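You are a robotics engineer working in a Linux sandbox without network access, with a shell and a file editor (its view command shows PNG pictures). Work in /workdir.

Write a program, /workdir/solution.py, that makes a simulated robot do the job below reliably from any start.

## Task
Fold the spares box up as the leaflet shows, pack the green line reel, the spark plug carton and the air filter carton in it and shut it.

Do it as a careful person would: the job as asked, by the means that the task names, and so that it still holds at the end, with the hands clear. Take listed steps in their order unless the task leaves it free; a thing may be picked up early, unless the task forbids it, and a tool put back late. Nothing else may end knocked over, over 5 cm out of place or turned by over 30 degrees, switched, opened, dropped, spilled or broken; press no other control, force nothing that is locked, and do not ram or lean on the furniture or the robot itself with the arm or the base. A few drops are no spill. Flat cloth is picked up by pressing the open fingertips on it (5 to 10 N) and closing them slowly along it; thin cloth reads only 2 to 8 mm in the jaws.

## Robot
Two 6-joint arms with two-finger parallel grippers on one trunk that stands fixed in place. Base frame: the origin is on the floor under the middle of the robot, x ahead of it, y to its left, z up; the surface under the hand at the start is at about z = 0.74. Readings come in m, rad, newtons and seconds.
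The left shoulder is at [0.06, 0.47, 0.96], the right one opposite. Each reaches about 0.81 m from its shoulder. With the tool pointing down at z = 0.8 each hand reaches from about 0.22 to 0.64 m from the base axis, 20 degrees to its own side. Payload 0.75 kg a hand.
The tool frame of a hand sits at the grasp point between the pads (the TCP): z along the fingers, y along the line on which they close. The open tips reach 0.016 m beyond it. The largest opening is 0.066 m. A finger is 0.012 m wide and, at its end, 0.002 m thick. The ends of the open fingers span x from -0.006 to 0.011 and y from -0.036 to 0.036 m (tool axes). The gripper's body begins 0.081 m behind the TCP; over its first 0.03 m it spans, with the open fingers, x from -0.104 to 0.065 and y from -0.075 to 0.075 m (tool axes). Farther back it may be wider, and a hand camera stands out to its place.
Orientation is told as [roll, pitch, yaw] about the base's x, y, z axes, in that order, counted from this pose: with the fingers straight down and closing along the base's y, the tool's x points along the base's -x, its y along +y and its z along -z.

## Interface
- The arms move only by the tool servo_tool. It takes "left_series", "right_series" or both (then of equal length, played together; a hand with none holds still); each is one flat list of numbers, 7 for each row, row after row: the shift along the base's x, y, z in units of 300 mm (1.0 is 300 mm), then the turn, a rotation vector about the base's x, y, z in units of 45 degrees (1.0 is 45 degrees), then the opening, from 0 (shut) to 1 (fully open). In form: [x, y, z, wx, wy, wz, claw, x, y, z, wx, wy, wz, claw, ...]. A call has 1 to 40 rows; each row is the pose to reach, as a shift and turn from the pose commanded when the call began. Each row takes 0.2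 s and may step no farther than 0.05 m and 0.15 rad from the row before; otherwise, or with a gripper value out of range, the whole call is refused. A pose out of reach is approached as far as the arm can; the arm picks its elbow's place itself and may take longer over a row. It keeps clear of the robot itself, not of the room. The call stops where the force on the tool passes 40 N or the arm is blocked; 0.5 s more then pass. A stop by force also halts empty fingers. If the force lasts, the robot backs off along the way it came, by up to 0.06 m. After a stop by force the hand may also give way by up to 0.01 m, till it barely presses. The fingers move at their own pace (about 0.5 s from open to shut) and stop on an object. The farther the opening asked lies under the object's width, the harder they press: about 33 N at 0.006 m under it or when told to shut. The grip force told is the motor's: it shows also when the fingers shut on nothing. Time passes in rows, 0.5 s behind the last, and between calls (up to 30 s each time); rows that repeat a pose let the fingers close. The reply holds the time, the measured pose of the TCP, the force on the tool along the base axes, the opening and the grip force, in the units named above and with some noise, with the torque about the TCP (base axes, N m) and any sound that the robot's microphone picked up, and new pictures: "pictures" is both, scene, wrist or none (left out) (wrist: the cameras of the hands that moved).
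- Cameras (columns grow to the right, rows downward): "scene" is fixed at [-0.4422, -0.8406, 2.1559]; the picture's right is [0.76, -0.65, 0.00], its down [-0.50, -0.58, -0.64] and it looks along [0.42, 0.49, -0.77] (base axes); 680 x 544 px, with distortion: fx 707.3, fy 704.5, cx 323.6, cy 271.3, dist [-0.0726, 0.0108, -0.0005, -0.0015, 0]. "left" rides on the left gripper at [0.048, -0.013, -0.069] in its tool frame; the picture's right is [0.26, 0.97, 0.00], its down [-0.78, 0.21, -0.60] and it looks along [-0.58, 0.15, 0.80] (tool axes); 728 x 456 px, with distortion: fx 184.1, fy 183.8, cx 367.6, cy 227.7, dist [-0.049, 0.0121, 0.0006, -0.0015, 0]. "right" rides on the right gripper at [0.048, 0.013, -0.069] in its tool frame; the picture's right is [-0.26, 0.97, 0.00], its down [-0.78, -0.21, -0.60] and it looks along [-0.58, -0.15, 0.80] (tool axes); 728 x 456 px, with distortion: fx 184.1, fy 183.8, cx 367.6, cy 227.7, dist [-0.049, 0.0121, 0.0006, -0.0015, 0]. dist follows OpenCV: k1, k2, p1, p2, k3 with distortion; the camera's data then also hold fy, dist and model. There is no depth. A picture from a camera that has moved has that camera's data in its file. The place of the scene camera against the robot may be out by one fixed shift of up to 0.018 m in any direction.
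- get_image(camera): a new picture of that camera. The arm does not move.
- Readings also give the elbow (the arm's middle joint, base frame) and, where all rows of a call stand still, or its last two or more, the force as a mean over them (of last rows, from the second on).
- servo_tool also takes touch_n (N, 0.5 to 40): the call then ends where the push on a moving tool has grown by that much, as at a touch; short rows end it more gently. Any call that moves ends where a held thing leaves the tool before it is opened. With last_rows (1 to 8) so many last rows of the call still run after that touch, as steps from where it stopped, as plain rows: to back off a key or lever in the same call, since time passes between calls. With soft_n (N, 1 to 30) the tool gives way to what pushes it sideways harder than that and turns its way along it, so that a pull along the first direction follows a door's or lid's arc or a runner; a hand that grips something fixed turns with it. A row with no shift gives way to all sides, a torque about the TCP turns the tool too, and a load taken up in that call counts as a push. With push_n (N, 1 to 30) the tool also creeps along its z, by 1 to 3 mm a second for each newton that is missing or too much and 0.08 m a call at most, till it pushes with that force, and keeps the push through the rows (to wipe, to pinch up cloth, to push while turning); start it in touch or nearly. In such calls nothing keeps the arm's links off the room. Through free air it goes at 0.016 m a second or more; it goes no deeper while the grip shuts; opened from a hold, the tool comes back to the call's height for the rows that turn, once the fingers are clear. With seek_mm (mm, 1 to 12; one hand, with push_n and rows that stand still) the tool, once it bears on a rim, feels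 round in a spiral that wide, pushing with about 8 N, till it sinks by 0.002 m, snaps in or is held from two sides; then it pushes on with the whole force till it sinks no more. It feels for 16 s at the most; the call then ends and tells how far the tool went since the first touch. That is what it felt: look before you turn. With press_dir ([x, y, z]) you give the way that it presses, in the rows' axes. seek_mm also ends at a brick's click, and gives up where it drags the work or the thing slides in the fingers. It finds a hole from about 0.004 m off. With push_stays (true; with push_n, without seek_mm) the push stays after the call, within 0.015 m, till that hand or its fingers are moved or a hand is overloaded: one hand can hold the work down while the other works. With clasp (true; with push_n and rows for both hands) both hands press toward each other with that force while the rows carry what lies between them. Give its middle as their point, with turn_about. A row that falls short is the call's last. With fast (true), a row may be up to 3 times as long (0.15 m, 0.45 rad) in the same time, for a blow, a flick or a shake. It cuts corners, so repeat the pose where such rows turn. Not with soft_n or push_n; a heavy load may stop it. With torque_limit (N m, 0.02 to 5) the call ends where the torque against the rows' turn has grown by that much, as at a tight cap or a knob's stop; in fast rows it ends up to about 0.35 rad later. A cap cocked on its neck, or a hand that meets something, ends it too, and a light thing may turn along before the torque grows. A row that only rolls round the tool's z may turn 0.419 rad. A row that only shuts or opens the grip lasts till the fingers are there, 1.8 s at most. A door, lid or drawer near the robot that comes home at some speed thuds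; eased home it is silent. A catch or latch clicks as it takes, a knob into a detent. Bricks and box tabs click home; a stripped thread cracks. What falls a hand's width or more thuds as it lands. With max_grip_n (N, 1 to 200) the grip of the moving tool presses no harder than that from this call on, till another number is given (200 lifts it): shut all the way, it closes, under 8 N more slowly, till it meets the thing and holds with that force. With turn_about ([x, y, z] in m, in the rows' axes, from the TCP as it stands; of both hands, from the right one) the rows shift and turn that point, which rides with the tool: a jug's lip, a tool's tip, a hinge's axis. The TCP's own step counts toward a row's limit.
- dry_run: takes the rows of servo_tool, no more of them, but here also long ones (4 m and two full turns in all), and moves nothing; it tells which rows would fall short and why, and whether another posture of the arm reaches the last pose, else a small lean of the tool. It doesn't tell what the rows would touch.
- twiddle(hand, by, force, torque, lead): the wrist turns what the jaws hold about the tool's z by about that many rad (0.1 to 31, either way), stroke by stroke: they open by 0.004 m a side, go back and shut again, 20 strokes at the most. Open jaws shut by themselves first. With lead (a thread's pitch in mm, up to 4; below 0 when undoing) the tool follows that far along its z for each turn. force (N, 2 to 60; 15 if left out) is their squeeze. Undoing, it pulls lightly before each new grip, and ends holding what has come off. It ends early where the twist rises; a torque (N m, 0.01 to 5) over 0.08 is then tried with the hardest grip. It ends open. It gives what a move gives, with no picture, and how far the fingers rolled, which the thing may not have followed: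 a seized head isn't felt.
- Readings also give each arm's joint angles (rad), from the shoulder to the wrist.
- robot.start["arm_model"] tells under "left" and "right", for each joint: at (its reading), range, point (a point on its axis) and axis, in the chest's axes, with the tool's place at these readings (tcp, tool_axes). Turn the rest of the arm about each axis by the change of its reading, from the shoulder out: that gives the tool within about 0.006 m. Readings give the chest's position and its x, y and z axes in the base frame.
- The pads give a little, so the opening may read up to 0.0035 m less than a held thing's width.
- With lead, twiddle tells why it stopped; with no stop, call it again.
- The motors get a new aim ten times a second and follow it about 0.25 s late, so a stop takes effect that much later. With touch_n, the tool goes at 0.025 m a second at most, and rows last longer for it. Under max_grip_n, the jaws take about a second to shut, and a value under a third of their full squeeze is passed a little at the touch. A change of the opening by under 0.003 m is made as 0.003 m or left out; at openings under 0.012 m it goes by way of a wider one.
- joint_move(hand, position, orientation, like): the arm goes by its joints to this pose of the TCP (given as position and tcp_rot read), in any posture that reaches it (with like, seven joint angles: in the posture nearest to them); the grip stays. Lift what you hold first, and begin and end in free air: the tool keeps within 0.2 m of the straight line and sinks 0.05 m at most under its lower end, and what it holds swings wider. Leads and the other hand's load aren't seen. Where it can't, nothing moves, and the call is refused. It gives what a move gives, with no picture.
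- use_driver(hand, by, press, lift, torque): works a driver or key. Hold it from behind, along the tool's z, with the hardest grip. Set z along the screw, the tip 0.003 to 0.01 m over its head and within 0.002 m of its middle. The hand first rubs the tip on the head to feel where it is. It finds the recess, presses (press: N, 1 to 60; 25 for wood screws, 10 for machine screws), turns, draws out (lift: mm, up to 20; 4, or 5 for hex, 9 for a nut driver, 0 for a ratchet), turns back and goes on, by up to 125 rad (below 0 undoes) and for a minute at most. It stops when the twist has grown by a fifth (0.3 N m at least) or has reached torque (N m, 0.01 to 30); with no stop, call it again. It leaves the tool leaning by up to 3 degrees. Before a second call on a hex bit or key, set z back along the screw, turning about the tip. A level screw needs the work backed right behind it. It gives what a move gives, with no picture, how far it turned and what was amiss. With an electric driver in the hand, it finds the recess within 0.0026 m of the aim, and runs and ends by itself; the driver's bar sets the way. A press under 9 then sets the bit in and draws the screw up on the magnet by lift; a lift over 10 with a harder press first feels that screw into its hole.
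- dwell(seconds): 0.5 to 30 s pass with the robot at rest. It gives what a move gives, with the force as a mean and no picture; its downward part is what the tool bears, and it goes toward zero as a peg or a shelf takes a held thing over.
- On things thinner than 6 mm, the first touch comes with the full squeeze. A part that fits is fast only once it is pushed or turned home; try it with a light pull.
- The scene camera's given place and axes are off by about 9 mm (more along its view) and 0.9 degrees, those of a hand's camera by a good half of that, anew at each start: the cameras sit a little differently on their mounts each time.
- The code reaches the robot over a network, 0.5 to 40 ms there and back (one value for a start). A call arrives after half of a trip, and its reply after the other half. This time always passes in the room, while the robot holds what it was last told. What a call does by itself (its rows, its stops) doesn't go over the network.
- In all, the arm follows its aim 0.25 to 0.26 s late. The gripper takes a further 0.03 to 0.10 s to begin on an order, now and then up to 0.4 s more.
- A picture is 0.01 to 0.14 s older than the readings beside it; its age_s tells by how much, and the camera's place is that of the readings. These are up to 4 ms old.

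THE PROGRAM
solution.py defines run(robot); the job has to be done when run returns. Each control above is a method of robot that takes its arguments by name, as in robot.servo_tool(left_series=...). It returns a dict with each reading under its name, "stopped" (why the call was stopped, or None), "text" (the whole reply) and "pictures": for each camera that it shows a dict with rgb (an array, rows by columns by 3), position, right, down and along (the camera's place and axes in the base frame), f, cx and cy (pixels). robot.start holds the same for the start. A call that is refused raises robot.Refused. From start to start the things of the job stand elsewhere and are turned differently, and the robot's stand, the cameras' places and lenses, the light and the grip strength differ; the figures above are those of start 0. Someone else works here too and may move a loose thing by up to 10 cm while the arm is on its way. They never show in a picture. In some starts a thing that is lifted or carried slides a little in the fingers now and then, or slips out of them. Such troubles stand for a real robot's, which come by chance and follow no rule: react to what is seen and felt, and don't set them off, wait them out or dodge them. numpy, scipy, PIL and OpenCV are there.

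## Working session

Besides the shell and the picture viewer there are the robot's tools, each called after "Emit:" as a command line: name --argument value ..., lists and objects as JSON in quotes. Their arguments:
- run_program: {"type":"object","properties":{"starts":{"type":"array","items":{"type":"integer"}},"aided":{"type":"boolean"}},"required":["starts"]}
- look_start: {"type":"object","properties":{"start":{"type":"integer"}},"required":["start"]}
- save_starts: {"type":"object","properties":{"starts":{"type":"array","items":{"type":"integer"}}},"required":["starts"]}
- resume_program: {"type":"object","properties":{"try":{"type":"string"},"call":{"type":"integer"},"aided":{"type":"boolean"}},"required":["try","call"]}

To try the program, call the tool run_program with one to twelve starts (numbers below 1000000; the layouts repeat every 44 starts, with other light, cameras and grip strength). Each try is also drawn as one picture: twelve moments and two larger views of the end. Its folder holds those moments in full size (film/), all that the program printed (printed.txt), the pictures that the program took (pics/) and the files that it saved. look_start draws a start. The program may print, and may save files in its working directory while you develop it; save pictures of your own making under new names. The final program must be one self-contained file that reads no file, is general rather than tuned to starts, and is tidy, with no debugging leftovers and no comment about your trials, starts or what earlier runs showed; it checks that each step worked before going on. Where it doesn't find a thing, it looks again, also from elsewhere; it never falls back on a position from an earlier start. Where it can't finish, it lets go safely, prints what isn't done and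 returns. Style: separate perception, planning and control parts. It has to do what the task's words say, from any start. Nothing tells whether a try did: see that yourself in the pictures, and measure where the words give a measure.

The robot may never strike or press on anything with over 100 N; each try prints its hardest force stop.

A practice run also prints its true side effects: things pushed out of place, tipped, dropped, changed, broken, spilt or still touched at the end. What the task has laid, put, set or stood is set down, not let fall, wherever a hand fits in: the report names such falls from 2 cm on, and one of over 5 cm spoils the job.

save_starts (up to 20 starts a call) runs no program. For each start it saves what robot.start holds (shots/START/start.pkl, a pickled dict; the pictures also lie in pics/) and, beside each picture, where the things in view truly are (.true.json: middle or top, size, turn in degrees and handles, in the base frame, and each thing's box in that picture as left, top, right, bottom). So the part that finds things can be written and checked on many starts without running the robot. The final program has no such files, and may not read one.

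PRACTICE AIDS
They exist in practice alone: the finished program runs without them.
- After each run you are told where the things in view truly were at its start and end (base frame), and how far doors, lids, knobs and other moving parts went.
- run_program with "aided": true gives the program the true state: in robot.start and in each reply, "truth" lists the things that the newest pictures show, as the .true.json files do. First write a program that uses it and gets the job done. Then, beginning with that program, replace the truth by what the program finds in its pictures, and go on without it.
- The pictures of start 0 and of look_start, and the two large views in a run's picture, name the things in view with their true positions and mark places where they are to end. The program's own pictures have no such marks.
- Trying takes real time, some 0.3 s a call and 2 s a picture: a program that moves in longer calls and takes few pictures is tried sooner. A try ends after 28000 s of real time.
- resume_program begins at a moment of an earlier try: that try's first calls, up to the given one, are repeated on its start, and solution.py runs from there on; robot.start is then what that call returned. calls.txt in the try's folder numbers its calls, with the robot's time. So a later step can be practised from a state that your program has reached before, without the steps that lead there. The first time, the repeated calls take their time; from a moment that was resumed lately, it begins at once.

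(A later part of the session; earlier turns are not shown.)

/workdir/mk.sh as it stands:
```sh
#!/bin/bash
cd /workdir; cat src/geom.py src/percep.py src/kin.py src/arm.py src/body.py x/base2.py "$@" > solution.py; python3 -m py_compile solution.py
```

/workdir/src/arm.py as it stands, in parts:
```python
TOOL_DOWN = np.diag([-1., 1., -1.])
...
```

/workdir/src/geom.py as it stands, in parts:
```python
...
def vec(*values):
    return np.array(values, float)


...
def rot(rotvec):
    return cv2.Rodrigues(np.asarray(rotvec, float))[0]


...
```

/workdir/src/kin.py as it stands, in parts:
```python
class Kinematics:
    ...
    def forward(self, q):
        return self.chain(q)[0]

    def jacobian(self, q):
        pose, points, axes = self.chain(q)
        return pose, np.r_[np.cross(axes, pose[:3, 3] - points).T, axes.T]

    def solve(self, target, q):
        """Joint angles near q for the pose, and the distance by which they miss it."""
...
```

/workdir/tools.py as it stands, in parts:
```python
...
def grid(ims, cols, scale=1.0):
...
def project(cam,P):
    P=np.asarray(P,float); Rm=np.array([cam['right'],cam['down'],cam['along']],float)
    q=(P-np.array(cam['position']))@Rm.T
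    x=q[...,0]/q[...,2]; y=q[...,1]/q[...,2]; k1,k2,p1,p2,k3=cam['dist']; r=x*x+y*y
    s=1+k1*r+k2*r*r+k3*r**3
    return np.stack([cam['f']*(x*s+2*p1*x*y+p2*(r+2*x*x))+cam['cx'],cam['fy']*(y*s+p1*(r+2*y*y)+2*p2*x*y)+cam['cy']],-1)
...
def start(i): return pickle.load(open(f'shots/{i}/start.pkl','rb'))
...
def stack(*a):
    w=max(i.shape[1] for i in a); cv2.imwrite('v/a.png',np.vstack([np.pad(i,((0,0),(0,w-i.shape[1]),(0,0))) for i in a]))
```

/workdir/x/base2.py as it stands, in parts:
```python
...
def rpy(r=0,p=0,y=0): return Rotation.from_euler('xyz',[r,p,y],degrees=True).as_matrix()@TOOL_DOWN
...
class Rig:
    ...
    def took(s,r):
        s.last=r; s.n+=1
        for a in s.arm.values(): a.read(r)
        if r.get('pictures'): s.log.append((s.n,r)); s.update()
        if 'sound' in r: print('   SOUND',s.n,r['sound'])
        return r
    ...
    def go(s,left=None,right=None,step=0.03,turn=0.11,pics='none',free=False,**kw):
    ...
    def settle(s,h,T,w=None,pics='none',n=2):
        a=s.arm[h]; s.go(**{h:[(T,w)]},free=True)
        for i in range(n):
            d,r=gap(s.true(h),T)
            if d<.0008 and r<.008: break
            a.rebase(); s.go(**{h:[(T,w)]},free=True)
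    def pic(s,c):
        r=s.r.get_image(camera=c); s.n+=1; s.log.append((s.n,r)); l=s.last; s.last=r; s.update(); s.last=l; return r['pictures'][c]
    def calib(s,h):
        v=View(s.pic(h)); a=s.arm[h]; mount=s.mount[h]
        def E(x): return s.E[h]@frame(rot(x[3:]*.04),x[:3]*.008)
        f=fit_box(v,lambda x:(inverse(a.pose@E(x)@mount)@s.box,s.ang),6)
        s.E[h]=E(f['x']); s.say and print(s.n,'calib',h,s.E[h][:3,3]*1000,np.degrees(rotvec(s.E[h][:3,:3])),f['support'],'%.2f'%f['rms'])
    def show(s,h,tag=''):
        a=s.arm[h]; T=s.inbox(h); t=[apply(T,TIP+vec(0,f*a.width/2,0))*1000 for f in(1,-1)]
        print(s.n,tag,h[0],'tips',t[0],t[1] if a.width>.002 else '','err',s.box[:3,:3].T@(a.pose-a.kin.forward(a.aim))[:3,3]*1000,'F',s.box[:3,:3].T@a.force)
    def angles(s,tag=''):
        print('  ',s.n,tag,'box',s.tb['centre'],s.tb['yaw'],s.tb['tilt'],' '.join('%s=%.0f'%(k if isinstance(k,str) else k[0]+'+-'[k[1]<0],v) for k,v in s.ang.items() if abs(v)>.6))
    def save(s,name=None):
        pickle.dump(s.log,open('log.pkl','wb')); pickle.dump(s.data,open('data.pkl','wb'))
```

```bash
cd /workdir && cat src/percep.py src/kin.py src/body.py tools.py lib.py t4.py; cat shots/8/pics/*scene*.true.json | head -150
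```

```text
class View:
    """One picture, undistorted, with colour cues."""

    def __init__(self, picture):
        self.K = np.array([[picture['f'], 0, picture['cx']], [0, picture['fy'], picture['cy']], [0, 0, 1.]])
        axes = np.array([picture['right'], picture['down'], picture['along']], float).T
        u, _, vt = np.linalg.svd(axes)
        self.pose = frame(u @ vt, picture['position'])
        self.rgb = cv2.undistort(np.ascontiguousarray(picture['rgb']), self.K, np.array(picture['dist'], float))
        self.size = self.rgb.shape[:2]
        self.colour = cv2.GaussianBlur(self.rgb.astype(np.float32), (0, 0), 0.7)

    def project(self, points):
        depth = np.maximum(points[..., 2:], 1e-3)
        return points[..., :2] / depth * self.K[[0, 1], [0, 1]] + self.K[:2, 2]

    def ray(self, pixels):
        xy = (np.asarray(pixels, float) - self.K[:2, 2]) / self.K[[0, 1], [0, 1]]
        return np.concatenate([xy, np.ones_like(xy[..., :1])], -1)

    def sample(self, pixels, image=None):
        pixels = np.asarray(pixels, np.float32)
        return cv2.remap(self.colour if image is None else image, pixels[..., 0], pixels[..., 1], cv2.INTER_LINEAR)

    def inside(self, pixels, margin=0):
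        return np.all((pixels >= margin) & (pixels < vec(*self.size[::-1]) - 1 - margin), -1)


def warmth(colour):
    """Above 0 on card, below 0 on the green table."""
    return (colour[..., 0] - colour[..., 1]) / (colour[..., 1] + 25)


def outline_samples(spacing=4.):
    """Points along every panel's outline (flat, m) with the outline's direction and panel index."""
    points, along, owner = [], [], []
    for index, (_, _, _, outline) in enumerate(PANELS.values()):
        corners = np.array(outline, float)
        for a, b in zip(corners, np.roll(corners, -1, 0)):
            count = int(np.linalg.norm(b - a) / spacing)
            for k in range(count):
                points.append([*(a + (b - a) * (k + .5) / count), 0])
                along.append([*unit(b - a), 0])
                owner.append(index)
    return np.array(points) * MM, np.array(along), np.array(owner)


OUTLINE = outline_samples()


def fill(mask, view, polygon, value=1):
    """Draws a polygon given in camera coordinates, clipped in front of the lens."""
    near, kept = 0.012, []
    for a, b in zip(polygon, np.roll(polygon, -1, 0)):
        if a[2] >= near:
            kept.append(a)
        if (a[2] >= near) != (b[2] >= near):
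            kept.append(a + (b - a) * (near - a[2]) / (b[2] - a[2]))
    if len(kept) > 2:
        cv2.fillPoly(mask, [np.round(view.project(np.array(kept)) * 8).astype(np.int32)], value, shift=3)


def card_mask(view, box_in_camera, angles):
    mask = np.zeros(view.size, np.uint8)
    for name, place in panel_frames(angles).items():
        outline = np.array(PANELS[name][3], float)
        for height in (-CARD / 2, 0, CARD / 2):
            fill(mask, view, apply(box_in_camera @ place, np.c_[outline, np.full(len(outline), height)] * MM))
    return mask


def place_points(box_in_camera, angles, points, owner):
    frames = np.array([box_in_camera @ f for f in panel_frames(angles).values()])[owner]
    return np.einsum('nij,nj->ni', frames[:, :3, :3], points) + frames[:, :3, 3]


def silhouette(view, box_in_camera, angles):
    """Model points on the card's outer contour, with their pixels and outward image normals."""
    points, along, owner = OUTLINE
    mid = place_points(box_in_camera, angles, points, owner)
    pixels = view.project(mid)
    tangent = view.project(place_points(box_in_camera, angles, points + along * 1e-4, owner)) - pixels
    normal = tangent[:, ::-1] * (1, -1) / (np.linalg.norm(tangent, axis=1, keepdims=True) + 1e-9)
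    inward = np.c_[-along[:, 1], along[:, 0], along[:, 2]]
    body = view.project(place_points(box_in_camera, angles, points + inward * 1e-3, owner)) - pixels
    normal *= -np.sign(np.sum(body * normal, 1, keepdims=True))
    lift = view.project(place_points(box_in_camera, angles, points + UP * CARD * MM / 2, owner)) - pixels
    face = np.sign(np.sum(lift * normal, 1, keepdims=True))
    points, pixels = points + face * UP * CARD * MM / 2, pixels + face * lift
    keep = view.inside(pixels, 5) & (mid[:, 2] > 0.02)
    if keep.any():
        mask = card_mask(view, box_in_camera, angles).astype(np.float32)
        keep &= view.sample(pixels[:, None] + normal[:, None] * vec(2.5, 4)[:, None], mask).max(1) < 0.3
    return points[keep], owner[keep], pixels[keep], normal[keep]


def find_card_edges(view, pixels, normal, reach):
    """Offset along each normal of the nearest card-to-table border, and whether one was found."""
    steps = np.arange(-reach - 4, reach + 4.1, 0.5)
    colour = view.sample(pixels[:, None] + normal[:, None] * steps[:, None])
    warm, light = warmth(colour), colour[..., 1]
    red = colour[..., 0] - colour[..., 1]
    inner, outer = slice(2, -14), slice(14, -2)
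    good = ((warm[:, inner] > -0.005) & (warm[:, outer] < -0.06) & (light[:, inner] > 45) & (light[:, outer] > 35)
            & (colour[:, inner, 0] > 1.12 * colour[:, inner, 2]))
    middle = (red[:, inner] + red[:, outer]) / 2
    before, after = red[:, 8:-8] - middle, red[:, 9:-7] - middle
    good &= (before >= 0) & (after < 0)
    offset = steps[8:-8] + 0.5 * before / np.maximum(before - after, 1e-3)
    best = np.argmin(np.where(good, np.abs(offset), 1e3), 1)
    rows = np.arange(len(best))
    return offset[rows, best], good[rows, best]


def robust_step(residual, jacobian, scale, prior_residual):
    """One reweighted Gauss-Newton step; parameters are in units of their prior spread."""
    weight = np.ones(len(residual))
    for _ in range(6):
        normal = (jacobian.T * weight) @ jacobian / scale ** 2 + np.eye(jacobian.shape[1])
        step = np.linalg.solve(normal, (jacobian.T * weight) @ residual / scale ** 2 - prior_residual)
        weight = 1 / (1 + ((residual - jacobian @ step) / (0.6 * scale)) ** 2) ** 1.5
    return step, np.linalg.inv(normal)


def fit_box(view, model, count, reaches=(24, 16, 10, 6, 4, 3, 2)):
    """Fits model(parameters) -> (box in camera, crease angles) to the card's contour in the picture."""
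    x = np.zeros(count)
    for reach in reaches:
        box, angles = model(x)
        points, owner, pixels, normal = silhouette(view, box, angles)
        if len(points) < 8:
            return None
        offset, found = find_card_edges(view, pixels, normal, reach)
        points, owner, pixels, normal, offset = (a[found] for a in (points, owner, pixels, normal, offset))
        if len(points) < 8:
            return None
        start = view.project(place_points(box, angles, points, owner))
        jacobian = np.stack([np.sum((view.project(place_points(*model(x + d), points, owner)) - start) * normal, 1)
                             for d in np.eye(count) * 1e-3], 1) / 1e-3
        step, spread = robust_step(offset, jacobian, max(1., reach / 3), x)
        x = x + step
    misfit = np.abs(offset - jacobian @ step)
    return dict(x=x, spread=spread, support=int((misfit < 1).sum()), rms=float(np.sqrt(np.mean(misfit ** 2))),
                pixels=pixels + normal * offset[:, None], owner=owner[misfit < 1])


# The fingers' outlines as the hand's camera sees them, in mm (tool x, outward from the pad, tool z):
# first the finger on the camera's side, then the other one.
FINGER_OUTLINES = np.array([[(15.4, 8.7, -10), (9.5, 0, 15.4), (-0.9, -0.1, 15.4), (-7.2, 1.4, -10)],
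                            [(14.9, 8.3, -10), (9.3, -0.6, 15.4), (-0.9, -0.5, 15.4), (-8.2, 0.7, -10)]])


def finger_samples(camera_side, width):
    """Points along both outlines (tool frame), their directions, and which finger they are on."""
    points, along = [], []
    for side, outline in zip((camera_side, -camera_side), FINGER_OUTLINES):
        corners = (outline * MM + (0, width / 2, 0)) * (1, side, 1)
        for a, b, shares in zip(corners, corners[1:], (np.linspace(0, .9, 10), np.linspace(.2, .8, 6),
                                                       np.linspace(.1, 1, 10))):
            points += [a + (b - a) * share for share in shares]
            along += [unit(b - a)] * len(shares)
    return np.array(points), np.array(along), np.repeat([0, 1], len(points) // 2)


def find_finger_edges(view, pixels, normal, reach):
    steps = np.arange(-reach - 3, reach + 3.1, 0.5)
    light = view.sample(pixels[:, None] + normal[:, None] * steps[:, None]).max(-1)
    inner, outer = light[:, :-12], light[:, 12:]
    before, after = light[:, 6:-6] - (inner + outer) / 2, light[:, 7:-5] - (inner + outer) / 2
    good = (inner < 75) & (outer > 1.5 * inner + 20) & (before <= 0) & (after > 0)
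    offset = steps[6:-6] + 0.5 * before / np.minimum(before - after, -1e-3)
    best = np.argmin(np.where(good, np.abs(offset), 1e3), 1)
    rows = np.arange(len(best))
    return offset[rows, best], good[rows, best]


def fit_mount(view, mount, width):
    """Corrects the camera's place on the tool by where the open fingers show; also gives the share that fits."""
    points, along, finger = finger_samples(np.sign(mount[1, 3]), width)

    def moved(x):
        return frame(mount[:3, :3] @ rot(x[3:] * 0.01), mount[:3, 3] + x[:3] * 4 * MM)

    def seen(x, points):
        return view.project(apply(inverse(moved(x)), points))

    x = np.zeros(6)
    for reach in (24, 16, 10, 6, 3, 2, 2):
        pixels = seen(x, points)
        tangent = seen(x, points + along * 1e-4) - pixels
        normal = tangent[:, ::-1] * (1, -1) / np.linalg.norm(tangent, axis=1, keepdims=True)
        middle = np.array([pixels[finger == k].mean(0) for k in (0, 1)])[finger]
        normal *= np.sign(np.sum((pixels - middle) * normal, 1, keepdims=True))
        offset, found = find_finger_edges(view, pixels, normal, reach)
        jacobian = np.stack([np.sum((seen(x + d, points) - pixels) * normal, 1) for d in np.eye(6) * 1e-3], 1) / 1e-3
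        step, _ = robust_step(offset[found], jacobian[found], max(0.7, reach / 3), x)
        x = x + step
    return moved(x), np.mean(found & (np.abs(offset - jacobian @ step) < 0.7))


class Kinematics:
    """One arm's six turning joints, from the model that the robot tells."""

    USED = [0, 1, 3, 4, 5, 6]

    def __init__(self, model, chest):
        self.home = np.array(model['at'], float)[self.USED]
        self.limits = np.array(model['range'], float)[self.USED]
        self.points = apply(chest, np.array(model['point'], float)[self.USED])
        self.axes = np.array([chest[:3, :3] @ unit(np.array(model['axis'][i], float)) for i in self.USED])
        u, _, vt = np.linalg.svd(np.array(model['tool_axes'], float).T)
        self.tool = chest @ frame(u @ vt, model['tcp'])

    def chain(self, q):
        """The tool's pose, and each joint's point and axis."""
        place, points, axes = np.eye(4), [], []
        for point, axis, change in zip(self.points, self.axes, q - self.home):
            points.append(apply(place, point))
            axes.append(place[:3, :3] @ axis)
            place = place @ turn_about(point, axis * change)
        return place @ self.tool, np.array(points), np.array(axes)

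    def forward(self, q):
        return self.chain(q)[0]

    def jacobian(self, q):
        pose, points, axes = self.chain(q)
        return pose, np.r_[np.cross(axes, pose[:3, 3] - points).T, axes.T]

    def solve(self, target, q):
        """Joint angles near q for the pose, and the distance by which they miss it."""
        for _ in range(40):
            pose, jacobian = self.jacobian(q)
            error = np.r_[target[:3, 3] - pose[:3, 3], rotvec(target[:3, :3] @ pose[:3, :3].T)]
            if np.abs(error).max() < 1e-5:
                break
            step = np.linalg.solve(jacobian.T @ jacobian + 1e-5 * np.eye(6), jacobian.T @ error)
            q = np.clip(q + step / max(1., np.abs(step).max() / 0.4), *self.limits.T)
        return q, np.linalg.norm(error[:3]) + 0.1 * np.linalg.norm(error[3:])


def hand_spheres(width):
    """The hand's bulk in its tool frame: rows of x, y, z, radius (m); the first ten are the fingers."""
    half = width / MM / 2
    spheres = [(x, s * (half + y), z, r) for x, y, z, r in
               ((4, 1, 13, 3), (4, 4, 0, 7), (2, 8, -20, 12), (0, 13, -42, 17), (0, 14, -65, 18)) for s in (1, -1)]
    spheres += [(x, s * y, -95, r) for x, y, r in ((0, 60, 20), (15, 32, 18), (-15, 32, 18)) for s in (1, -1)]
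    spheres += [(18, 0, -95, 18), (-18, 0, -95, 18), (55, 0, -78, 18), (-45, 0, -125, 15), (-80, 0, -122, 30),
                (0, 0, -130, 32), (0, 0, -170, 30), (0, 0, -207, 32)]
    return np.array(spheres) * MM


def arm_spheres(kin, q, width):
    pose, points, _ = kin.chain(q)
    hand = hand_spheres(width)
    forearm = points[4] + np.linspace(0.12, 1, 7)[:, None] * (points[2] - points[4])
    return np.r_[np.c_[apply(pose, hand[:, :3]), hand[:, 3]], np.c_[forearm, np.full(7, 0.028)]]


def clearance(a, b):
    return (np.linalg.norm(a[:, None, :3] - b[:, :3], axis=2) - a[:, None, 3] - b[:, 3]).min()
import cv2, numpy as np, json, glob, pickle
def grid(ims, cols, scale=1.0):
    h=max(i.shape[0] for i in ims); w=max(i.shape[1] for i in ims)
    rows=(len(ims)+cols-1)//cols
    out=np.zeros((rows*h,cols*w,3),np.uint8)
    for k,i in enumerate(ims):
        if i.ndim==2: i=cv2.cvtColor(i,cv2.COLOR_GRAY2BGR)
        out[(k//cols)*h:(k//cols)*h+i.shape[0],(k%cols)*w:(k%cols)*w+i.shape[1]]=i
    if scale!=1: out=cv2.resize(out,None,fx=scale,fy=scale,interpolation=cv2.INTER_AREA if scale<1 else cv2.INTER_CUBIC)
    return out
def project(cam,P):
    P=np.asarray(P,float); Rm=np.array([cam['right'],cam['down'],cam['along']],float)
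    q=(P-np.array(cam['position']))@Rm.T
    x=q[...,0]/q[...,2]; y=q[...,1]/q[...,2]; k1,k2,p1,p2,k3=cam['dist']; r=x*x+y*y
    s=1+k1*r+k2*r*r+k3*r**3
    return np.stack([cam['f']*(x*s+2*p1*x*y+p2*(r+2*x*x))+cam['cx'],cam['fy']*(y*s+p1*(r+2*y*y)+2*p2*x*y)+cam['cy']],-1)
def truth(i):
    th={}
    for c in ['scene','left','right']:
        for t in json.load(open(f'shots/{i}/pics/000_{c}.true.json'))['things']: th[t['name']]=t
    return th
def start(i): return pickle.load(open(f'shots/{i}/start.pkl','rb'))
def lastrun(k=-1): return sorted(glob.glob('runs/*'))[k]
def sheet(cam,ns=None,run=None,crop=None,cols=4,scale=1,gamma=.75,flip=True):
    L=pickle.load(open((run or lastrun())+'/log.pkl','rb')); ims=[]
    for n,r in L:
        if cam in r['pictures'] and (ns is None or n in ns):
            im=r['pictures'][cam]['rgb'][...,::-1]
            if cam!='scene' and flip: im=im[::-1,::-1]
            if crop: im=im[crop[1]:crop[3],crop[0]:crop[2]]
            im=cv2.resize((255*(im/255.)**gamma).astype(np.uint8),None,fx=scale,fy=scale,interpolation=cv2.INTER_CUBIC if scale>1 else cv2.INTER_AREA)
            cv2.putText(im,str(n),(4,18),0,.6,(0,0,255),2); ims.append(im)
    return grid(ims,min(cols,len(ims)))
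def stack(*a):
    w=max(i.shape[1] for i in a); cv2.imwrite('v/a.png',np.vstack([np.pad(i,((0,0),(0,w-i.shape[1]),(0,0))) for i in a]))
import sys
for f in ['src/geom.py','src/percep.py','src/kin.py','src/arm.py','src/body.py','x/base2.py','x/ops.py']: exec(open('/workdir/'+f).read())
import sys
from tools import *
for f in('geom','percep','kin','arm'): exec(open(f'src/{f}.py').read())
exec(open('x/base2.py').read())
run=sys.argv[1] if len(sys.argv)>1 and sys.argv[1].startswith('runs') else lastrun()
h='left' if 'left' in sys.argv else 'right'
s0=start(int(run.split('start')[1])); a=Arm(h,s0); v=View(s0['pictures'][h]); mount,q=fit_mount(v,inverse(a.pose)@v.pose,.066)
g=Rig.__new__(Rig); g.ang={}; E=np.eye(4)
for n,r in pickle.load(open(run+'/log.pkl','rb')):
    g.last=r; g.update()
    if h not in r['pictures'] or h+'_position' not in r: continue
    a.read(r); v=View(r['pictures'][h])
    def EE(x): return E@frame(rot(x[3:]*.04),x[:3]*.008)
    f=fit_box(v,lambda x:(inverse(a.pose@EE(x)@mount)@g.box,g.ang),6)
    if not f: continue
    E=EE(f['x']); T=inverse(g.box)@a.pose@E
    print(n,'tips',*[apply(T,TIP+vec(0,s*a.width/2,0))*1000 for s in(1,-1)],'E',E[:3,3]*1000,np.degrees(rotvec(E[:3,:3])),f['support'],'%.2f'%f['rms'],'sd',np.sqrt(np.diag(f['spread']))[:3]*8)
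{"time_s": 0.0, "things": [{"name": "spares box", "centre": [0.425, -0.163, 0.741], "size": [0.163, 0.143, 0.003], "yaw": -169.0, "tilt": 0, "foot_top_z": [0.74, 0.743], "box": [267, 287, 401, 373]}, {"name": "green line reel", "centre": [0.348, 0.196, 0.749], "size": [0.048, 0.048, 0.018], "yaw": -109.0, "tilt": 0, "foot_top_z": [0.74, 0.758], "box": [247, 198, 272, 218]}, {"name": "spares box inside", "top": [0.425, -0.165, 0.743], "size": [0.136, 0.106], "yaw": -169.0}, {"name": "spark plug carton", "centre": [0.446, 0.175, 0.749], "size": [0.066, 0.019, 0.019], "yaw": -116.0, "tilt": 0, "foot_top_z": [0.74, 0.759], "box": [301, 196, 320, 222]}, {"name": "air filter carton", "centre": [0.539, 0.202, 0.748], "size": [0.05, 0.038, 0.017], "yaw": -74.0, "tilt": 0, "foot_top_z": [0.74, 0.757], "box": [340, 188, 367, 210]}, {"name": "spares box inner wall", "centre": [0.397, -0.02, 0.741], "handles": [[0.394, -0.007, 0.741]], "moves": "turns", "axis": [0.98, 0.19, 0.0], "pivot": [0.401, -0.042, 0.741], "now": 0.0, "shut_open": [90.0, 0.0], "box": [254, 257, 348, 290]}, {"name": "spares box right side", "centre": [0.323, -0.183, 0.741], "moves": "turns", "axis": [-0.19, 0.98, 0.0], "pivot": [0.345, -0.179, 0.741], "now": 0.0, "shut_open": [90.0, 0.0], "box": [240, 311, 296, 380]}, {"name": "spares box right front ear", "centre": [0.304, -0.088, 0.741], "handles": [[0.304, -0.066, 0.741]], "moves": "turns", "axis": [0.98, 0.19, 0.0], "pivot": [0.309, -0.116, 0.741], "now": -0.0, "shut_open": [90.0, 0.0], "box": [235, 290, 266, 317]}, {"name": "spares box wall top", "centre": [0.402, -0.045, 0.741], "moves": "turns", "axis": [0.98, 0.19, 0.0], "pivot": [0.403, -0.049, 0.741], "now": -0.0, "shut_open": [90.0, 0.0], "box": [260, 270, 349, 292]}, {"name": "spares box front wall",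 "centre": [0.407, -0.071, 0.741], "moves": "turns", "axis": [0.98, 0.19, 0.0], "pivot": [0.411, -0.093, 0.741], "now": -0.0, "shut_open": [90.0, 0.0], "box": [259, 271, 362, 310]}, {"name": "spares box right back ear", "centre": [0.341, -0.275, 0.741], "handles": [[0.349, -0.293, 0.741]], "moves": "turns", "axis": [-0.98, -0.19, 0.0], "pivot": [0.335, -0.25, 0.741], "now": 0.0, "shut_open": [90.0, 0.0], "box": [267, 371, 307, 405]}, {"name": "spares box left front ear", "centre": [0.509, -0.048, 0.741], "handles": [[0.495, -0.028, 0.741]], "moves": "turns", "axis": [0.98, 0.19, 0.0], "pivot": [0.515, -0.076, 0.741], "now": -0.0, "shut_open": [90.0, 0.0], "box": [350, 264, 386, 288]}, {"name": "spares box back wall", "centre": [0.443, -0.256, 0.741], "moves": "turns", "axis": [-0.98, -0.19, 0.0], "pivot": [0.439, -0.234, 0.741], "now": -0.0, "shut_open": [90.0, 0.0], "box": [297, 343, 416, 396]}, {"name": "spares box left side", "centre": [0.527, -0.143, 0.741], "moves": "turns", "axis": [0.19, -0.98, 0.0], "pivot": [0.505, -0.148, 0.741], "now": 0.0, "shut_open": [90.0, 0.0], "box": [363, 282, 427, 343]}, {"name": "spares box right lid wing", "centre": [0.369, -0.364, 0.741], "handles": [[0.359, -0.376, 0.741]], "moves": "turns", "axis": [-0.19, 0.98, 0.0], "pivot": [0.385, -0.358, 0.741], "now": 0.0, "shut_open": [90.0, 0.0], "box": [297, 397, 347, 470]}, {"name": "spares box left back ear", "centre": [0.545, -0.235, 0.741], "handles": [[0.54, -0.256, 0.741]], "moves": "turns", "axis": [-0.98, -0.19, 0.0], "pivot": [0.541, -0.21, 0.741], "now": 0.0, "shut_open": [90.0, 0.0], "box": [402, 335, 437, 365]}]}
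```

View /workdir/start0/pics/000_scene.png

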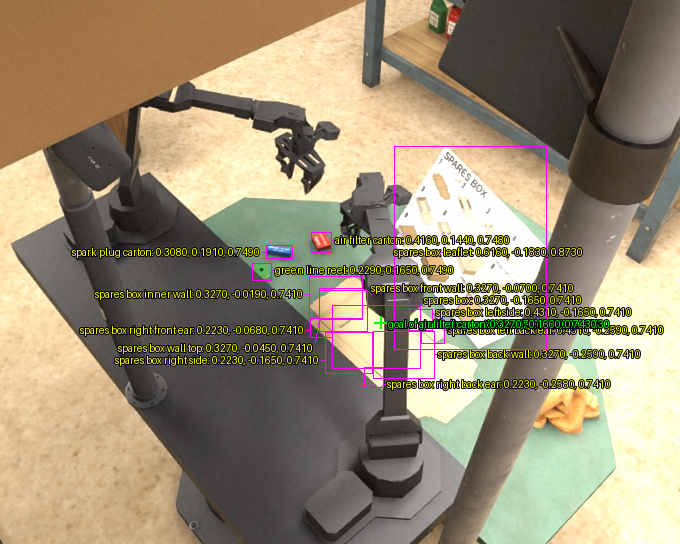

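```bash
cd /workdir
cat > x/ops2.py <<'E'
def lean(az,th,yaw=0):
    a=np.radians(az); return rot(vec(-np.sin(a),np.cos(a),0)*np.radians(th))@rpy(0,0,yaw)
def tilt(R,d,t): return rot(vec(-d[1],d[0],0)*np.radians(t))@R
def sync(g,h):
    a=g.arm[h]; a.aim=a.q.copy(); C=a.kin.forward(a.q+a.sag+a.SLACK*a.heading)
    g.took(g.r.joint_move(hand=h,position=list(C[:3,3]),orientation=list(Rotation.from_matrix(C[:3,:3]@TOOL_DOWN).as_euler('xyz')),like=g.last[h+'_joint angles'])); a.command=C; a.aim=a.q.copy()
def release(g,h,dz=.07,w=None):
    a=g.arm[h]; w=a.opening if w is None else w; n=int(np.ceil(dz/.025))
    g.took(g.r.servo_tool(**{h+'_series':[x for i in range(1,n+1) for x in(0,0,dz*i/n/.3,0,0,0,w/.066)]},pictures='none')); q=a.q; a.opening=w
    up=np.linalg.solve(a.kin.jacobian(q)[1],vec(0,0,1,0,0,0)); a.heading=np.sign(up); sync(g,h)
def anchor(g,h,p,R,w=50,N=22,cal=True,z=1.35):
    g.go(**{h:[g.P((*p,75),R,w)]},free=True)
    if cal: g.calib(h)
    g.go(**{h:[g.P((*p,z+10),R,w)]},free=True); g.go(**{h:[g.P((*p,z-2),R,w)]},step=.005)
    g.go(**{h:[g.P((*p,z-2),R,w)]*4},push_n=N,push_stays=True,press_dir=[0,0,-1]); g.show(h,'anchor')
def flick(g,h,name,hinge,d,L,R0,bias=15,stages=(15,30,50,75)):
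    hinge,d=vec(*hinge),vec(*d); f=-1 if (R0[:2,1]@d)>0 else 1; a0=max(0,g.ang[name])
    P=lambda x,z,R=R0: g.P((*(hinge-d*x),z),R,66,f)
    g.go(**{h:[P(L-10,70)]},free=True); g.calib(h); g.settle(h,*P(L+4,8+L*np.sin(np.radians(a0)))); g.go(**{h:[P(L+4,-4)]},step=.004); g.show(h,'down')
    b=g.box; c=L*np.cos(np.radians(a0))
    g.go(**{h:[P(c-3,-4),P(c-bias,-3)]},step=.004,pics='wrist'); g.show(h,'in'); g.angles(); g.box=b; last=a0
    for top in stages:
        if top<=last+3: continue
        g.go(**{h:[P(L*np.cos(a)-bias,L*(np.sin(a)-np.sin(np.radians(a0)))-1.3) for a in np.radians(np.arange(top,last,-5)[::-1])]},pics='wrist'); last=top
        g.show(h,'a%d'%top); g.angles(); g.box=b
        if g.ang[name]<top-20: return False
    return True
E
cat > x/e11.py <<'E'
def run(robot):
    g=Rig(robot,8); h='right'
    g.go(right=[g.P((90,-20,90),rpy(0,0,-90),66)],pics='wrist'); g.calib(h)
    anchor(g,'left',(-50,40),lean(114,20,-66),50)
    for k in range(3):
        ok=flick(g,h,('side',1),(81.5,30),(-1,0),45.5,rpy(0,0,-90))
        if ok: break
        release(g,h,.04)
    g.pic('scene'); g.save()
E
./mk.sh x/ops2.py x/e11.py; cat runs/021_start8/calls.txt | tail -8
```

```text
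31 32.2 s servo_tool
32 32.9 s servo_tool
33 33.6 s servo_tool
34 34.9 s servo_tool
35 36.4 s servo_tool
36 38.1 s servo_tool
37 39.1 s servo_tool
38 39.1 s get_image
```

Emit:
resume_program --try "021_start8" --call 19 --aided true

```text
start 8: the program ran to its end; ended at 59 s after 41 calls; force stops 0; side effects: spares box is still touched; picture: runs/034_start8/film.png
truly, at the start (base frame, m): spares box middle [0.425, -0.163, 0.741], turned -169.0 degrees; green line reel middle [0.348, 0.196, 0.749], turned -109.0 degrees; spares box inside top [0.425, -0.165, 0.743], turned -169.0 degrees; spark plug carton middle [0.446, 0.175, 0.749], turned -116.0 degrees; air filter carton middle [0.539, 0.202, 0.748], turned -74.0 degrees; spares box inner wall middle [0.397, -0.02, 0.741], turned to 0.0 degrees (shut 90.0, open 0.0); spares box right side middle [0.323, -0.183, 0.741], turned to 0.0 degrees (shut 90.0, open 0.0); spares box right front ear middle [0.304, -0.088, 0.741], turned to -0.0 degrees (shut 90.0, open 0.0); spares box wall top middle [0.402, -0.045, 0.741], turned to -0.0 degrees (shut 90.0, open 0.0); spares box front wall middle [0.407, -0.071, 0.741], turned to -0.0 degrees (shut 90.0, open 0.0); spares box right back ear middle [0.341, -0.275, 0.741], turned to 0.0 degrees (shut 90.0, open 0.0); spares box left front ear middle [0.509, -0.048, 0.741], turned to -0.0 degrees (shut 90.0, open 0.0); spares box back wall middle [0.443, -0.256, 0.741], turned to -0.0 degrees (shut 90.0, open 0.0); spares box left side middle [0.527, -0.143, 0.741], turned to 0.0 degrees (shut 90.0, open 0.0); spares box right lid wing middle [0.369, -0.364, 0.741], turned to 0.0 degrees (shut 90.0, open 0.0); spares box left back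 ear middle [0.545, -0.235, 0.741], turned to 0.0 degrees (shut 90.0, open 0.0)
truly, at the end (base frame, m): spares box middle [0.377, -0.133, 0.741], turned -179.0 degrees; green line reel middle [0.348, 0.196, 0.749], turned -109.0 degrees; spares box inside top [0.377, -0.135, 0.743], turned -179.0 degrees; spark plug carton middle [0.446, 0.175, 0.749], turned -116.0 degrees; air filter carton middle [0.539, 0.202, 0.748], turned -74.0 degrees; spares box front wall middle [0.374, -0.039, 0.742], turned to 0.0 degrees (shut 90.0, open 0.0); spares box right side middle [0.272, -0.136, 0.742], turned to 0.0 degrees (shut 90.0, open 0.0); spares box right front ear middle [0.27, -0.039, 0.742], turned to 0.0 degrees (shut 90.0, open 0.0); spares box left side middle [0.481, -0.131, 0.741], turned to -0.0 degrees (shut 90.0, open 0.0); spares box wall top middle [0.374, -0.013, 0.742], turned to 0.1 degrees (shut 90.0, open 0.0); spares box left front ear middle [0.478, -0.034, 0.742], turned to 0.0 degrees (shut 90.0, open 0.0); spares box inner wall middle [0.373, 0.012, 0.742], turned to -0.0 degrees (shut 90.0, open 0.0); spares box left back ear middle [0.483, -0.224, 0.742], turned to 0.0 degrees (shut 90.0, open 0.0); spares box back wall middle [0.379, -0.228, 0.742], turned to 0.0 degrees (shut 90.0, open 0.0); spares box right back ear middle [0.275, -0.23, 0.742], turned to 0.0 degrees (shut 90.0, open 0.0); spares box left lid wing middle [0.475, -0.317, 0.742], turned to 0.1 degrees (shut 90.0, open 0.0)
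truly, parts that move: spares box inner wall turns from 90 (shut) to 0 (open) degrees: 0 at the start, 0 to 0 on the way, -0 at the end; spares box right side turns from 90 (shut) to 0 (open) degrees: 0 at the start, 0 to 0 on the way, 0 at the end; spares box right front ear turns from 90 (shut) to 0 (open) degrees: -0 at the start, -0 to -0 on the way, 0 at the end; spares box wall top turns from 90 (shut) to 0 (open) degrees: -0 at the start, -0 to 0.1 on the way, 0.1 at the end; spares box front wall turns from 90 (shut) to 0 (open) degrees: -0 at the start, -0 to -0 on the way, 0 at the end; spares box right back ear turns from 90 (shut) to 0 (open) degrees: 0 at the start, 0 to 0 on the way, 0 at the end; spares box left front ear turns from 90 (shut) to 0 (open) degrees: -0 at the start, -0 to -0 on the way, 0 at the end; spares box back wall turns from 90 (shut) to 0 (open) degrees: -0 at the start, -0 to -0 on the way, 0 at the end
9 anchor l tips [-22.1  41.    3.7] [-67.6  20.6   3.6] err [ 4.9 -8.7  4.3] F [-2.5  7.6 18. ]
15 down r tips [133.   33.6   2. ] [67.1 33.6  1.5] err [1.9 3.4 5.7] F [-2.7 -3.7  2.2]
16 in r tips [117.3  29.5   2.1] [51.8 30.1  1.3] err [ 6.3 -1.3  4.7] F [8.  2.6 0.8]
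   16  box [0.376, -0.132, 0.741] -179.0 0 
17 a15 r tips [108.7  31.2   8.7] [42.8 31.   8.6] err [-0.8  0.1 -1.8] F [ 5.4  4.5 -3.3]
   17  box [0.376, -0.132, 0.741] -179.0 0 
18 a30 r tips [104.   31.1  20.4] [38.1 31.  20.3] err [-0.9  0.1 -1.1] F [ 5.7  4.8 -2.2]
   18  box [0.376, -0.132, 0.741] -179.0 0 
26 down r tips [131.   30.3   1.7] [65.1 30.2  1.5] err [-0.   0.3  5.6] F [-2.3 -2.9  8.4]
27 in r tips [119.5  28.1   2.5] [54.  28.7  1.4] err [ 7.4 -2.7  4.9] F [8.2 3.6 2.1]
   27  box [0.376, -0.133, 0.741] -179.0 0 
28 a15 r tips [108.3  30.7   6.4] [42.4 30.8  6.9] err [-2.  -0.2 -3.8] F [ 5.7  4.5 -3. ]
   28  box [0.376, -0.133, 0.741] -179.0 0 
29 a30 r tips [104.   30.7  17.8] [38.1 30.7 18.3] err [-1.7 -0.2 -3.4] F [ 5.9  4.5 -2. ]
   29  box [0.376, -0.133, 0.741] -179.0 0 
35 down r tips [132.8  32.4   1.5] [66.9 32.   0.9] err [1.7 2.1 5.2] F [-4.9 -4.2  4.7]
36 in r tips [119.8  27.5   2.1] [54.3 28.1  1.2] err [ 7.8 -2.4  4.6] F [7.8 4.8 2. ]
   36  box [0.376, -0.133, 0.741] -179.0 0 
37 a15 r tips [108.5  29.7   5.8] [42.6 29.4  6.2] err [-1.8 -0.4 -4.5] F [ 5.   4.4 -1.2]
   37  box [0.376, -0.133, 0.741] -179.0 0 
38 a30 r tips [103.9  29.8  16.5] [38.  29.7 16.9] err [-1.8 -0.2 -4.8] F [ 5.7  5.1 -1.8]
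   38  box [0.376, -0.133, 0.741] -179.0 0
```

```bash
cd /workdir && sed -i 's/ok=flick(g,h,(.side.,1),(81.5,30),(-1,0),45.5,rpy(0,0,-90))/ok=flick(g,h,("side",1),(81.5,30),(-1,0),45.5,tilt(rpy(0,0,-90),(-1,0),-8))/' x/e11.py && cat x/e11.py && ./mk.sh x/ops2.py x/e11.py
```

```text
def run(robot):
    g=Rig(robot,8); h='right'
    g.go(right=[g.P((90,-20,90),rpy(0,0,-90),66)],pics='wrist'); g.calib(h)
    anchor(g,'left',(-50,40),lean(114,20,-66),50)
    for k in range(3):
        ok=flick(g,h,("side",1),(81.5,30),(-1,0),45.5,tilt(rpy(0,0,-90),(-1,0),-8))
        if ok: break
        release(g,h,.04)
    g.pic('scene'); g.save()
```

Emit:
resume_program --try "021_start8" --call 19 --aided true

```text
start 8: the program ran to its end; ended at 51 s after 31 calls; force stops 0; side effects: spares box is still touched; spares box left side is still touched; picture: runs/035_start8/film.png
truly, at the start (base frame, m): spares box middle [0.425, -0.163, 0.741], turned -169.0 degrees; green line reel middle [0.348, 0.196, 0.749], turned -109.0 degrees; spares box inside top [0.425, -0.165, 0.743], turned -169.0 degrees; spark plug carton middle [0.446, 0.175, 0.749], turned -116.0 degrees; air filter carton middle [0.539, 0.202, 0.748], turned -74.0 degrees; spares box inner wall middle [0.397, -0.02, 0.741], turned to 0.0 degrees (shut 90.0, open 0.0); spares box right side middle [0.323, -0.183, 0.741], turned to 0.0 degrees (shut 90.0, open 0.0); spares box right front ear middle [0.304, -0.088, 0.741], turned to -0.0 degrees (shut 90.0, open 0.0); spares box wall top middle [0.402, -0.045, 0.741], turned to -0.0 degrees (shut 90.0, open 0.0); spares box front wall middle [0.407, -0.071, 0.741], turned to -0.0 degrees (shut 90.0, open 0.0); spares box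 right back ear middle [0.341, -0.275, 0.741], turned to 0.0 degrees (shut 90.0, open 0.0); spares box left front ear middle [0.509, -0.048, 0.741], turned to -0.0 degrees (shut 90.0, open 0.0); spares box back wall middle [0.443, -0.256, 0.741], turned to -0.0 degrees (shut 90.0, open 0.0); spares box left side middle [0.527, -0.143, 0.741], turned to 0.0 degrees (shut 90.0, open 0.0); spares box right lid wing middle [0.369, -0.364, 0.741], turned to 0.0 degrees (shut 90.0, open 0.0); spares box left back ear middle [0.545, -0.235, 0.741], turned to 0.0 degrees (shut 90.0, open 0.0)
truly, at the end (base frame, m): spares box middle [0.366, -0.142, 0.741], turned 176.0 degrees; green line reel middle [0.348, 0.196, 0.749], turned -109.0 degrees; spares box inside top [0.366, -0.143, 0.743], turned 176.0 degrees; spark plug carton middle [0.446, 0.175, 0.749], turned -116.0 degrees; spares box left side middle [0.453, -0.148, 0.763], turned to 75.9 degrees (shut 90.0, open 0.0); spares box front wall middle [0.373, -0.047, 0.742], turned to 0.0 degrees (shut 90.0, open 0.0); spares box right side middle [0.262, -0.134, 0.742], turned to 0.0 degrees (shut 90.0, open 0.0); spares box right front ear middle [0.269, -0.037, 0.742], turned to 0.0 degrees (shut 90.0, open 0.0); spares box left front ear middle [0.46, -0.051, 0.763], turned to 0.0 degrees (shut 90.0, open 0.0); spares box wall top middle [0.375, -0.022, 0.742], turned to 0.1 degrees (shut 90.0, open 0.0); spares box inner wall middle [0.377, 0.004, 0.742], turned to 0.0 degrees (shut 90.0, open 0.0); spares box left back ear middle [0.446, -0.241, 0.763], turned to 0.0 degrees (shut 90.0, open 0.0); spares box back wall middle [0.359, -0.236, 0.742], turned to 0.0 degrees (shut 90.0, open 0.0); spares box right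 back ear middle [0.256, -0.227, 0.742], turned to 0.0 degrees (shut 90.0, open 0.0); spares box left lid wing middle [0.446, -0.334, 0.742], turned to 0.1 degrees (shut 90.0, open 0.0); spares box lid middle [0.353, -0.324, 0.742], turned to -0.0 degrees (shut 90.0, open 0.0)
truly, parts that move: spares box inner wall turns from 90 (shut) to 0 (open) degrees: 0 at the start, 0 to 0 on the way, 0 at the end; spares box right side turns from 90 (shut) to 0 (open) degrees: 0 at the start, 0 to 0 on the way, 0 at the end; spares box right front ear turns from 90 (shut) to 0 (open) degrees: -0 at the start, -0 to -0 on the way, 0 at the end; spares box wall top turns from 90 (shut) to 0 (open) degrees: -0 at the start, -0 to 0.1 on the way, 0.1 at the end; spares box front wall turns from 90 (shut) to 0 (open) degrees: -0 at the start, -0 to -0 on the way, 0 at the end; spares box right back ear turns from 90 (shut) to 0 (open) degrees: 0 at the start, 0 to 0 on the way, 0 at the end; spares box left front ear turns from 90 (shut) to 0 (open) degrees: -0 at the start, -0 to -0 on the way, 0 at the end; spares box back wall turns from 90 (shut) to 0 (open) degrees: -0 at the start, -0 to -0 on the way, 0 at the end
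9 anchor l tips [-22.2  41.2   3.7] [-67.7  20.8   3.7] err [ 4.8 -8.5  4.3] F [-4.6  9.9 20.5]
14 down r tips [132.6  31.7  -1. ] [67.4 31.3  7.6] err [1.5 1.4 2.7] F [-1.5 -2.6  6.3]
15 in r tips [127.2  29.8  -0.9] [61.7 29.9  6.7] err [13.1 -5.8  1.3] F [14.8  5.7 -0.2]
   15  box [0.373, -0.134, 0.741] -180.0 0 
16 a15 r tips [126.6  29.5   6. ] [61.1 28.8 14.1] err [12.8 -9.7 -5. ] F [13.6  5.5 -4.5]
   16  box [0.371, -0.136, 0.741] 179.0 0 side+=9
17 a30 r tips [115.6  35.8  16.1] [50.4 33.6 25.4] err [ 5.7 -7.3 -5.3] F [ 6.3  3.9 -1.6]
   17  box [0.369, -0.138, 0.741] 178.0 0 side+=3
25 down r tips [131.8  32.2  -1.3] [66.7 32.2  7.6] err [0.8 2.  2.5] F [-0.5  0.4  5.8]
26 in r tips [125.2  27.8  -0.4] [59.7 28.7  7.1] err [12.7 -3.   1.8] F [12.7  6.3 -1.8]
   26  box [0.369, -0.139, 0.741] 178.0 0 side+=5
27 a15 r tips [123.9  28.3   7.2] [58.4 28.4 14.7] err [12.4 -5.3 -1.7] F [12.3  4.9 -4. ]
   27  box [0.368, -0.14, 0.741] 177.0 0 side+=15
28 a30 r tips [121.6  28.   16.1] [56.2 27.3 24. ] err [13.5 -8.3 -3.5] F [11.7  5.8 -4.7]
   28  box [0.366, -0.141, 0.741] 176.0 0 side+=26
29 a50 r tips [111.9  27.7  29.7] [46.5 27.  37.9] err [14.  -8.2 -1.8] F [ 9.7  4.2 -1.7]
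   29  box [0.366, -0.141, 0.741] 176.0 0 side+=48
   NEAR 30 5
30 a75 r tips [93.5 28.8 40.3] [28.1 28.  48.5] err [13.1 -7.5 -0.3] F [ 9.3  2.5 -0.7]
   30  box [0.366, -0.142, 0.741] 176.0 0 side+=76
```

```bash
cd /workdir
cat t8.py; cat summ.py | head -30
```

```text
from tools import *
import sys
ims=[]
for i in map(int,sys.argv[1:]):
    s=start(i); xs=np.arange(.72,.13,-.002); ys=np.arange(.32,-.68,-.002)
    P=np.stack([*np.meshgrid(xs,ys,indexing='ij'),np.full((len(xs),len(ys)),.741)],-1)
    out=np.zeros((*P.shape[:2],3),np.uint8)
    for c in('left','right'):
        p=s['pictures'][c]; q=project(p,P).astype(np.float32); im=cv2.remap(p['rgb'][...,::-1],q[...,0],q[...,1],cv2.INTER_LINEAR)
        front=((P-np.array(p['position']))@np.array(p['along'])>.03)
        m=(im.max(-1)>70)&front&((out.max(-1)<70)|(P[...,1]<.0))
        out[m]=im[m]
    for x in(.2,.3,.4,.5,.6): cv2.line(out,(0,int((.72-x)/.002)),(500,int((.72-x)/.002)),(255,0,0),1) if x in(.2,.5) else None
    cv2.line(out,(160,0),(160,300),(255,0,0),1); cv2.putText(out,str(i),(4,20),0,.7,(0,0,255),2); ims.append(out)
cv2.imwrite('v/a.png',grid(ims,4,.95))
import pickle,json,numpy as np,sys
from scipy.spatial.transform import Rotation as Ro
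np.set_printoptions(precision=3,suppress=True,linewidth=200)
for i in list(range(46))+[48,88,92]:
    d=pickle.load(open(f'shots/{i}/start.pkl','rb'))
    th={}
    for c in ['scene','left','right']:
        for t in json.load(open(f'shots/{i}/pics/000_{c}.true.json'))['things']: th[t['name']]=t
    R=Ro.from_euler('xyz',d['right_tcp_rot']).as_matrix()@np.diag([-1,1,-1])
    p=d['pictures']['right']; s=d['pictures']['scene']
    b=th['spares box']
    g=lambda n: ('%.2f,%.2f'%tuple(th[n]['centre'][:2])) if n in th else '-'
    print(i,'box %.2f,%.2f,%.3f %d'%(*b['centre'],(b['yaw']%360)-180),g('green line reel'),g('spark plug carton'),g('air filter carton'),'L',g('spares box leaflet'),'|',np.round(R.T@(p['position']-d['right_position'])*1000),'f%d'%p['f'],p['rgb'].shape[:2],'sc',np.round(s['position'],1),int(s['f']), 'Ly%.2f Ry%.2f'%(d['left_position'][1],d['right_position'][1]), d['arm_model']['right']['point'][1][1], d['chest position'][2])
```

```bash
cd /workdir && cat > t11.py <<'E'
from tools import *
import sys
ims=[]
for i in map(int,sys.argv[1:]):
    s=start(i); xs=np.arange(.85,.10,-.005); ys=np.arange(.7,-.75,-.005)
    P=np.stack([*np.meshgrid(xs,ys,indexing='ij'),np.full((len(xs),len(ys)),.741)],-1)
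    out=np.zeros((*P.shape[:2],3),np.uint8)
    for c in('scene','left','right'):
        p=s['pictures'][c]; q=project(p,P).astype(np.float32); im=cv2.remap(p['rgb'][...,::-1],q[...,0],q[...,1],cv2.INTER_LINEAR)
        d=(P-np.array(p['position'])); front=(d@np.array(p['along'])/np.linalg.norm(d,axis=-1)>.4)
        m=(im.max(-1)>70)&front&((out.max(-1)<70)|((P[...,1]>.0)&(c=='left'))|((P[...,1]<.0)&(c=='right')))
        out[m]=im[m]
    for x in(.2,.5): cv2.line(out,(0,int((.85-x)/.005)),(500,int((.85-x)/.005)),(255,0,0),1)
    for y in(0,.4): cv2.line(out,(int((.7-y)/.005),0),(int((.7-y)/.005),300),(255,0,0),1)
    cv2.putText(out,str(i),(4,20),0,.6,(0,0,255),2); ims.append(out)
cv2.imwrite('v/a.png',grid(ims,6,1))
E
python3 t11.py $(seq 0 43)
```

```text
(no output)
```

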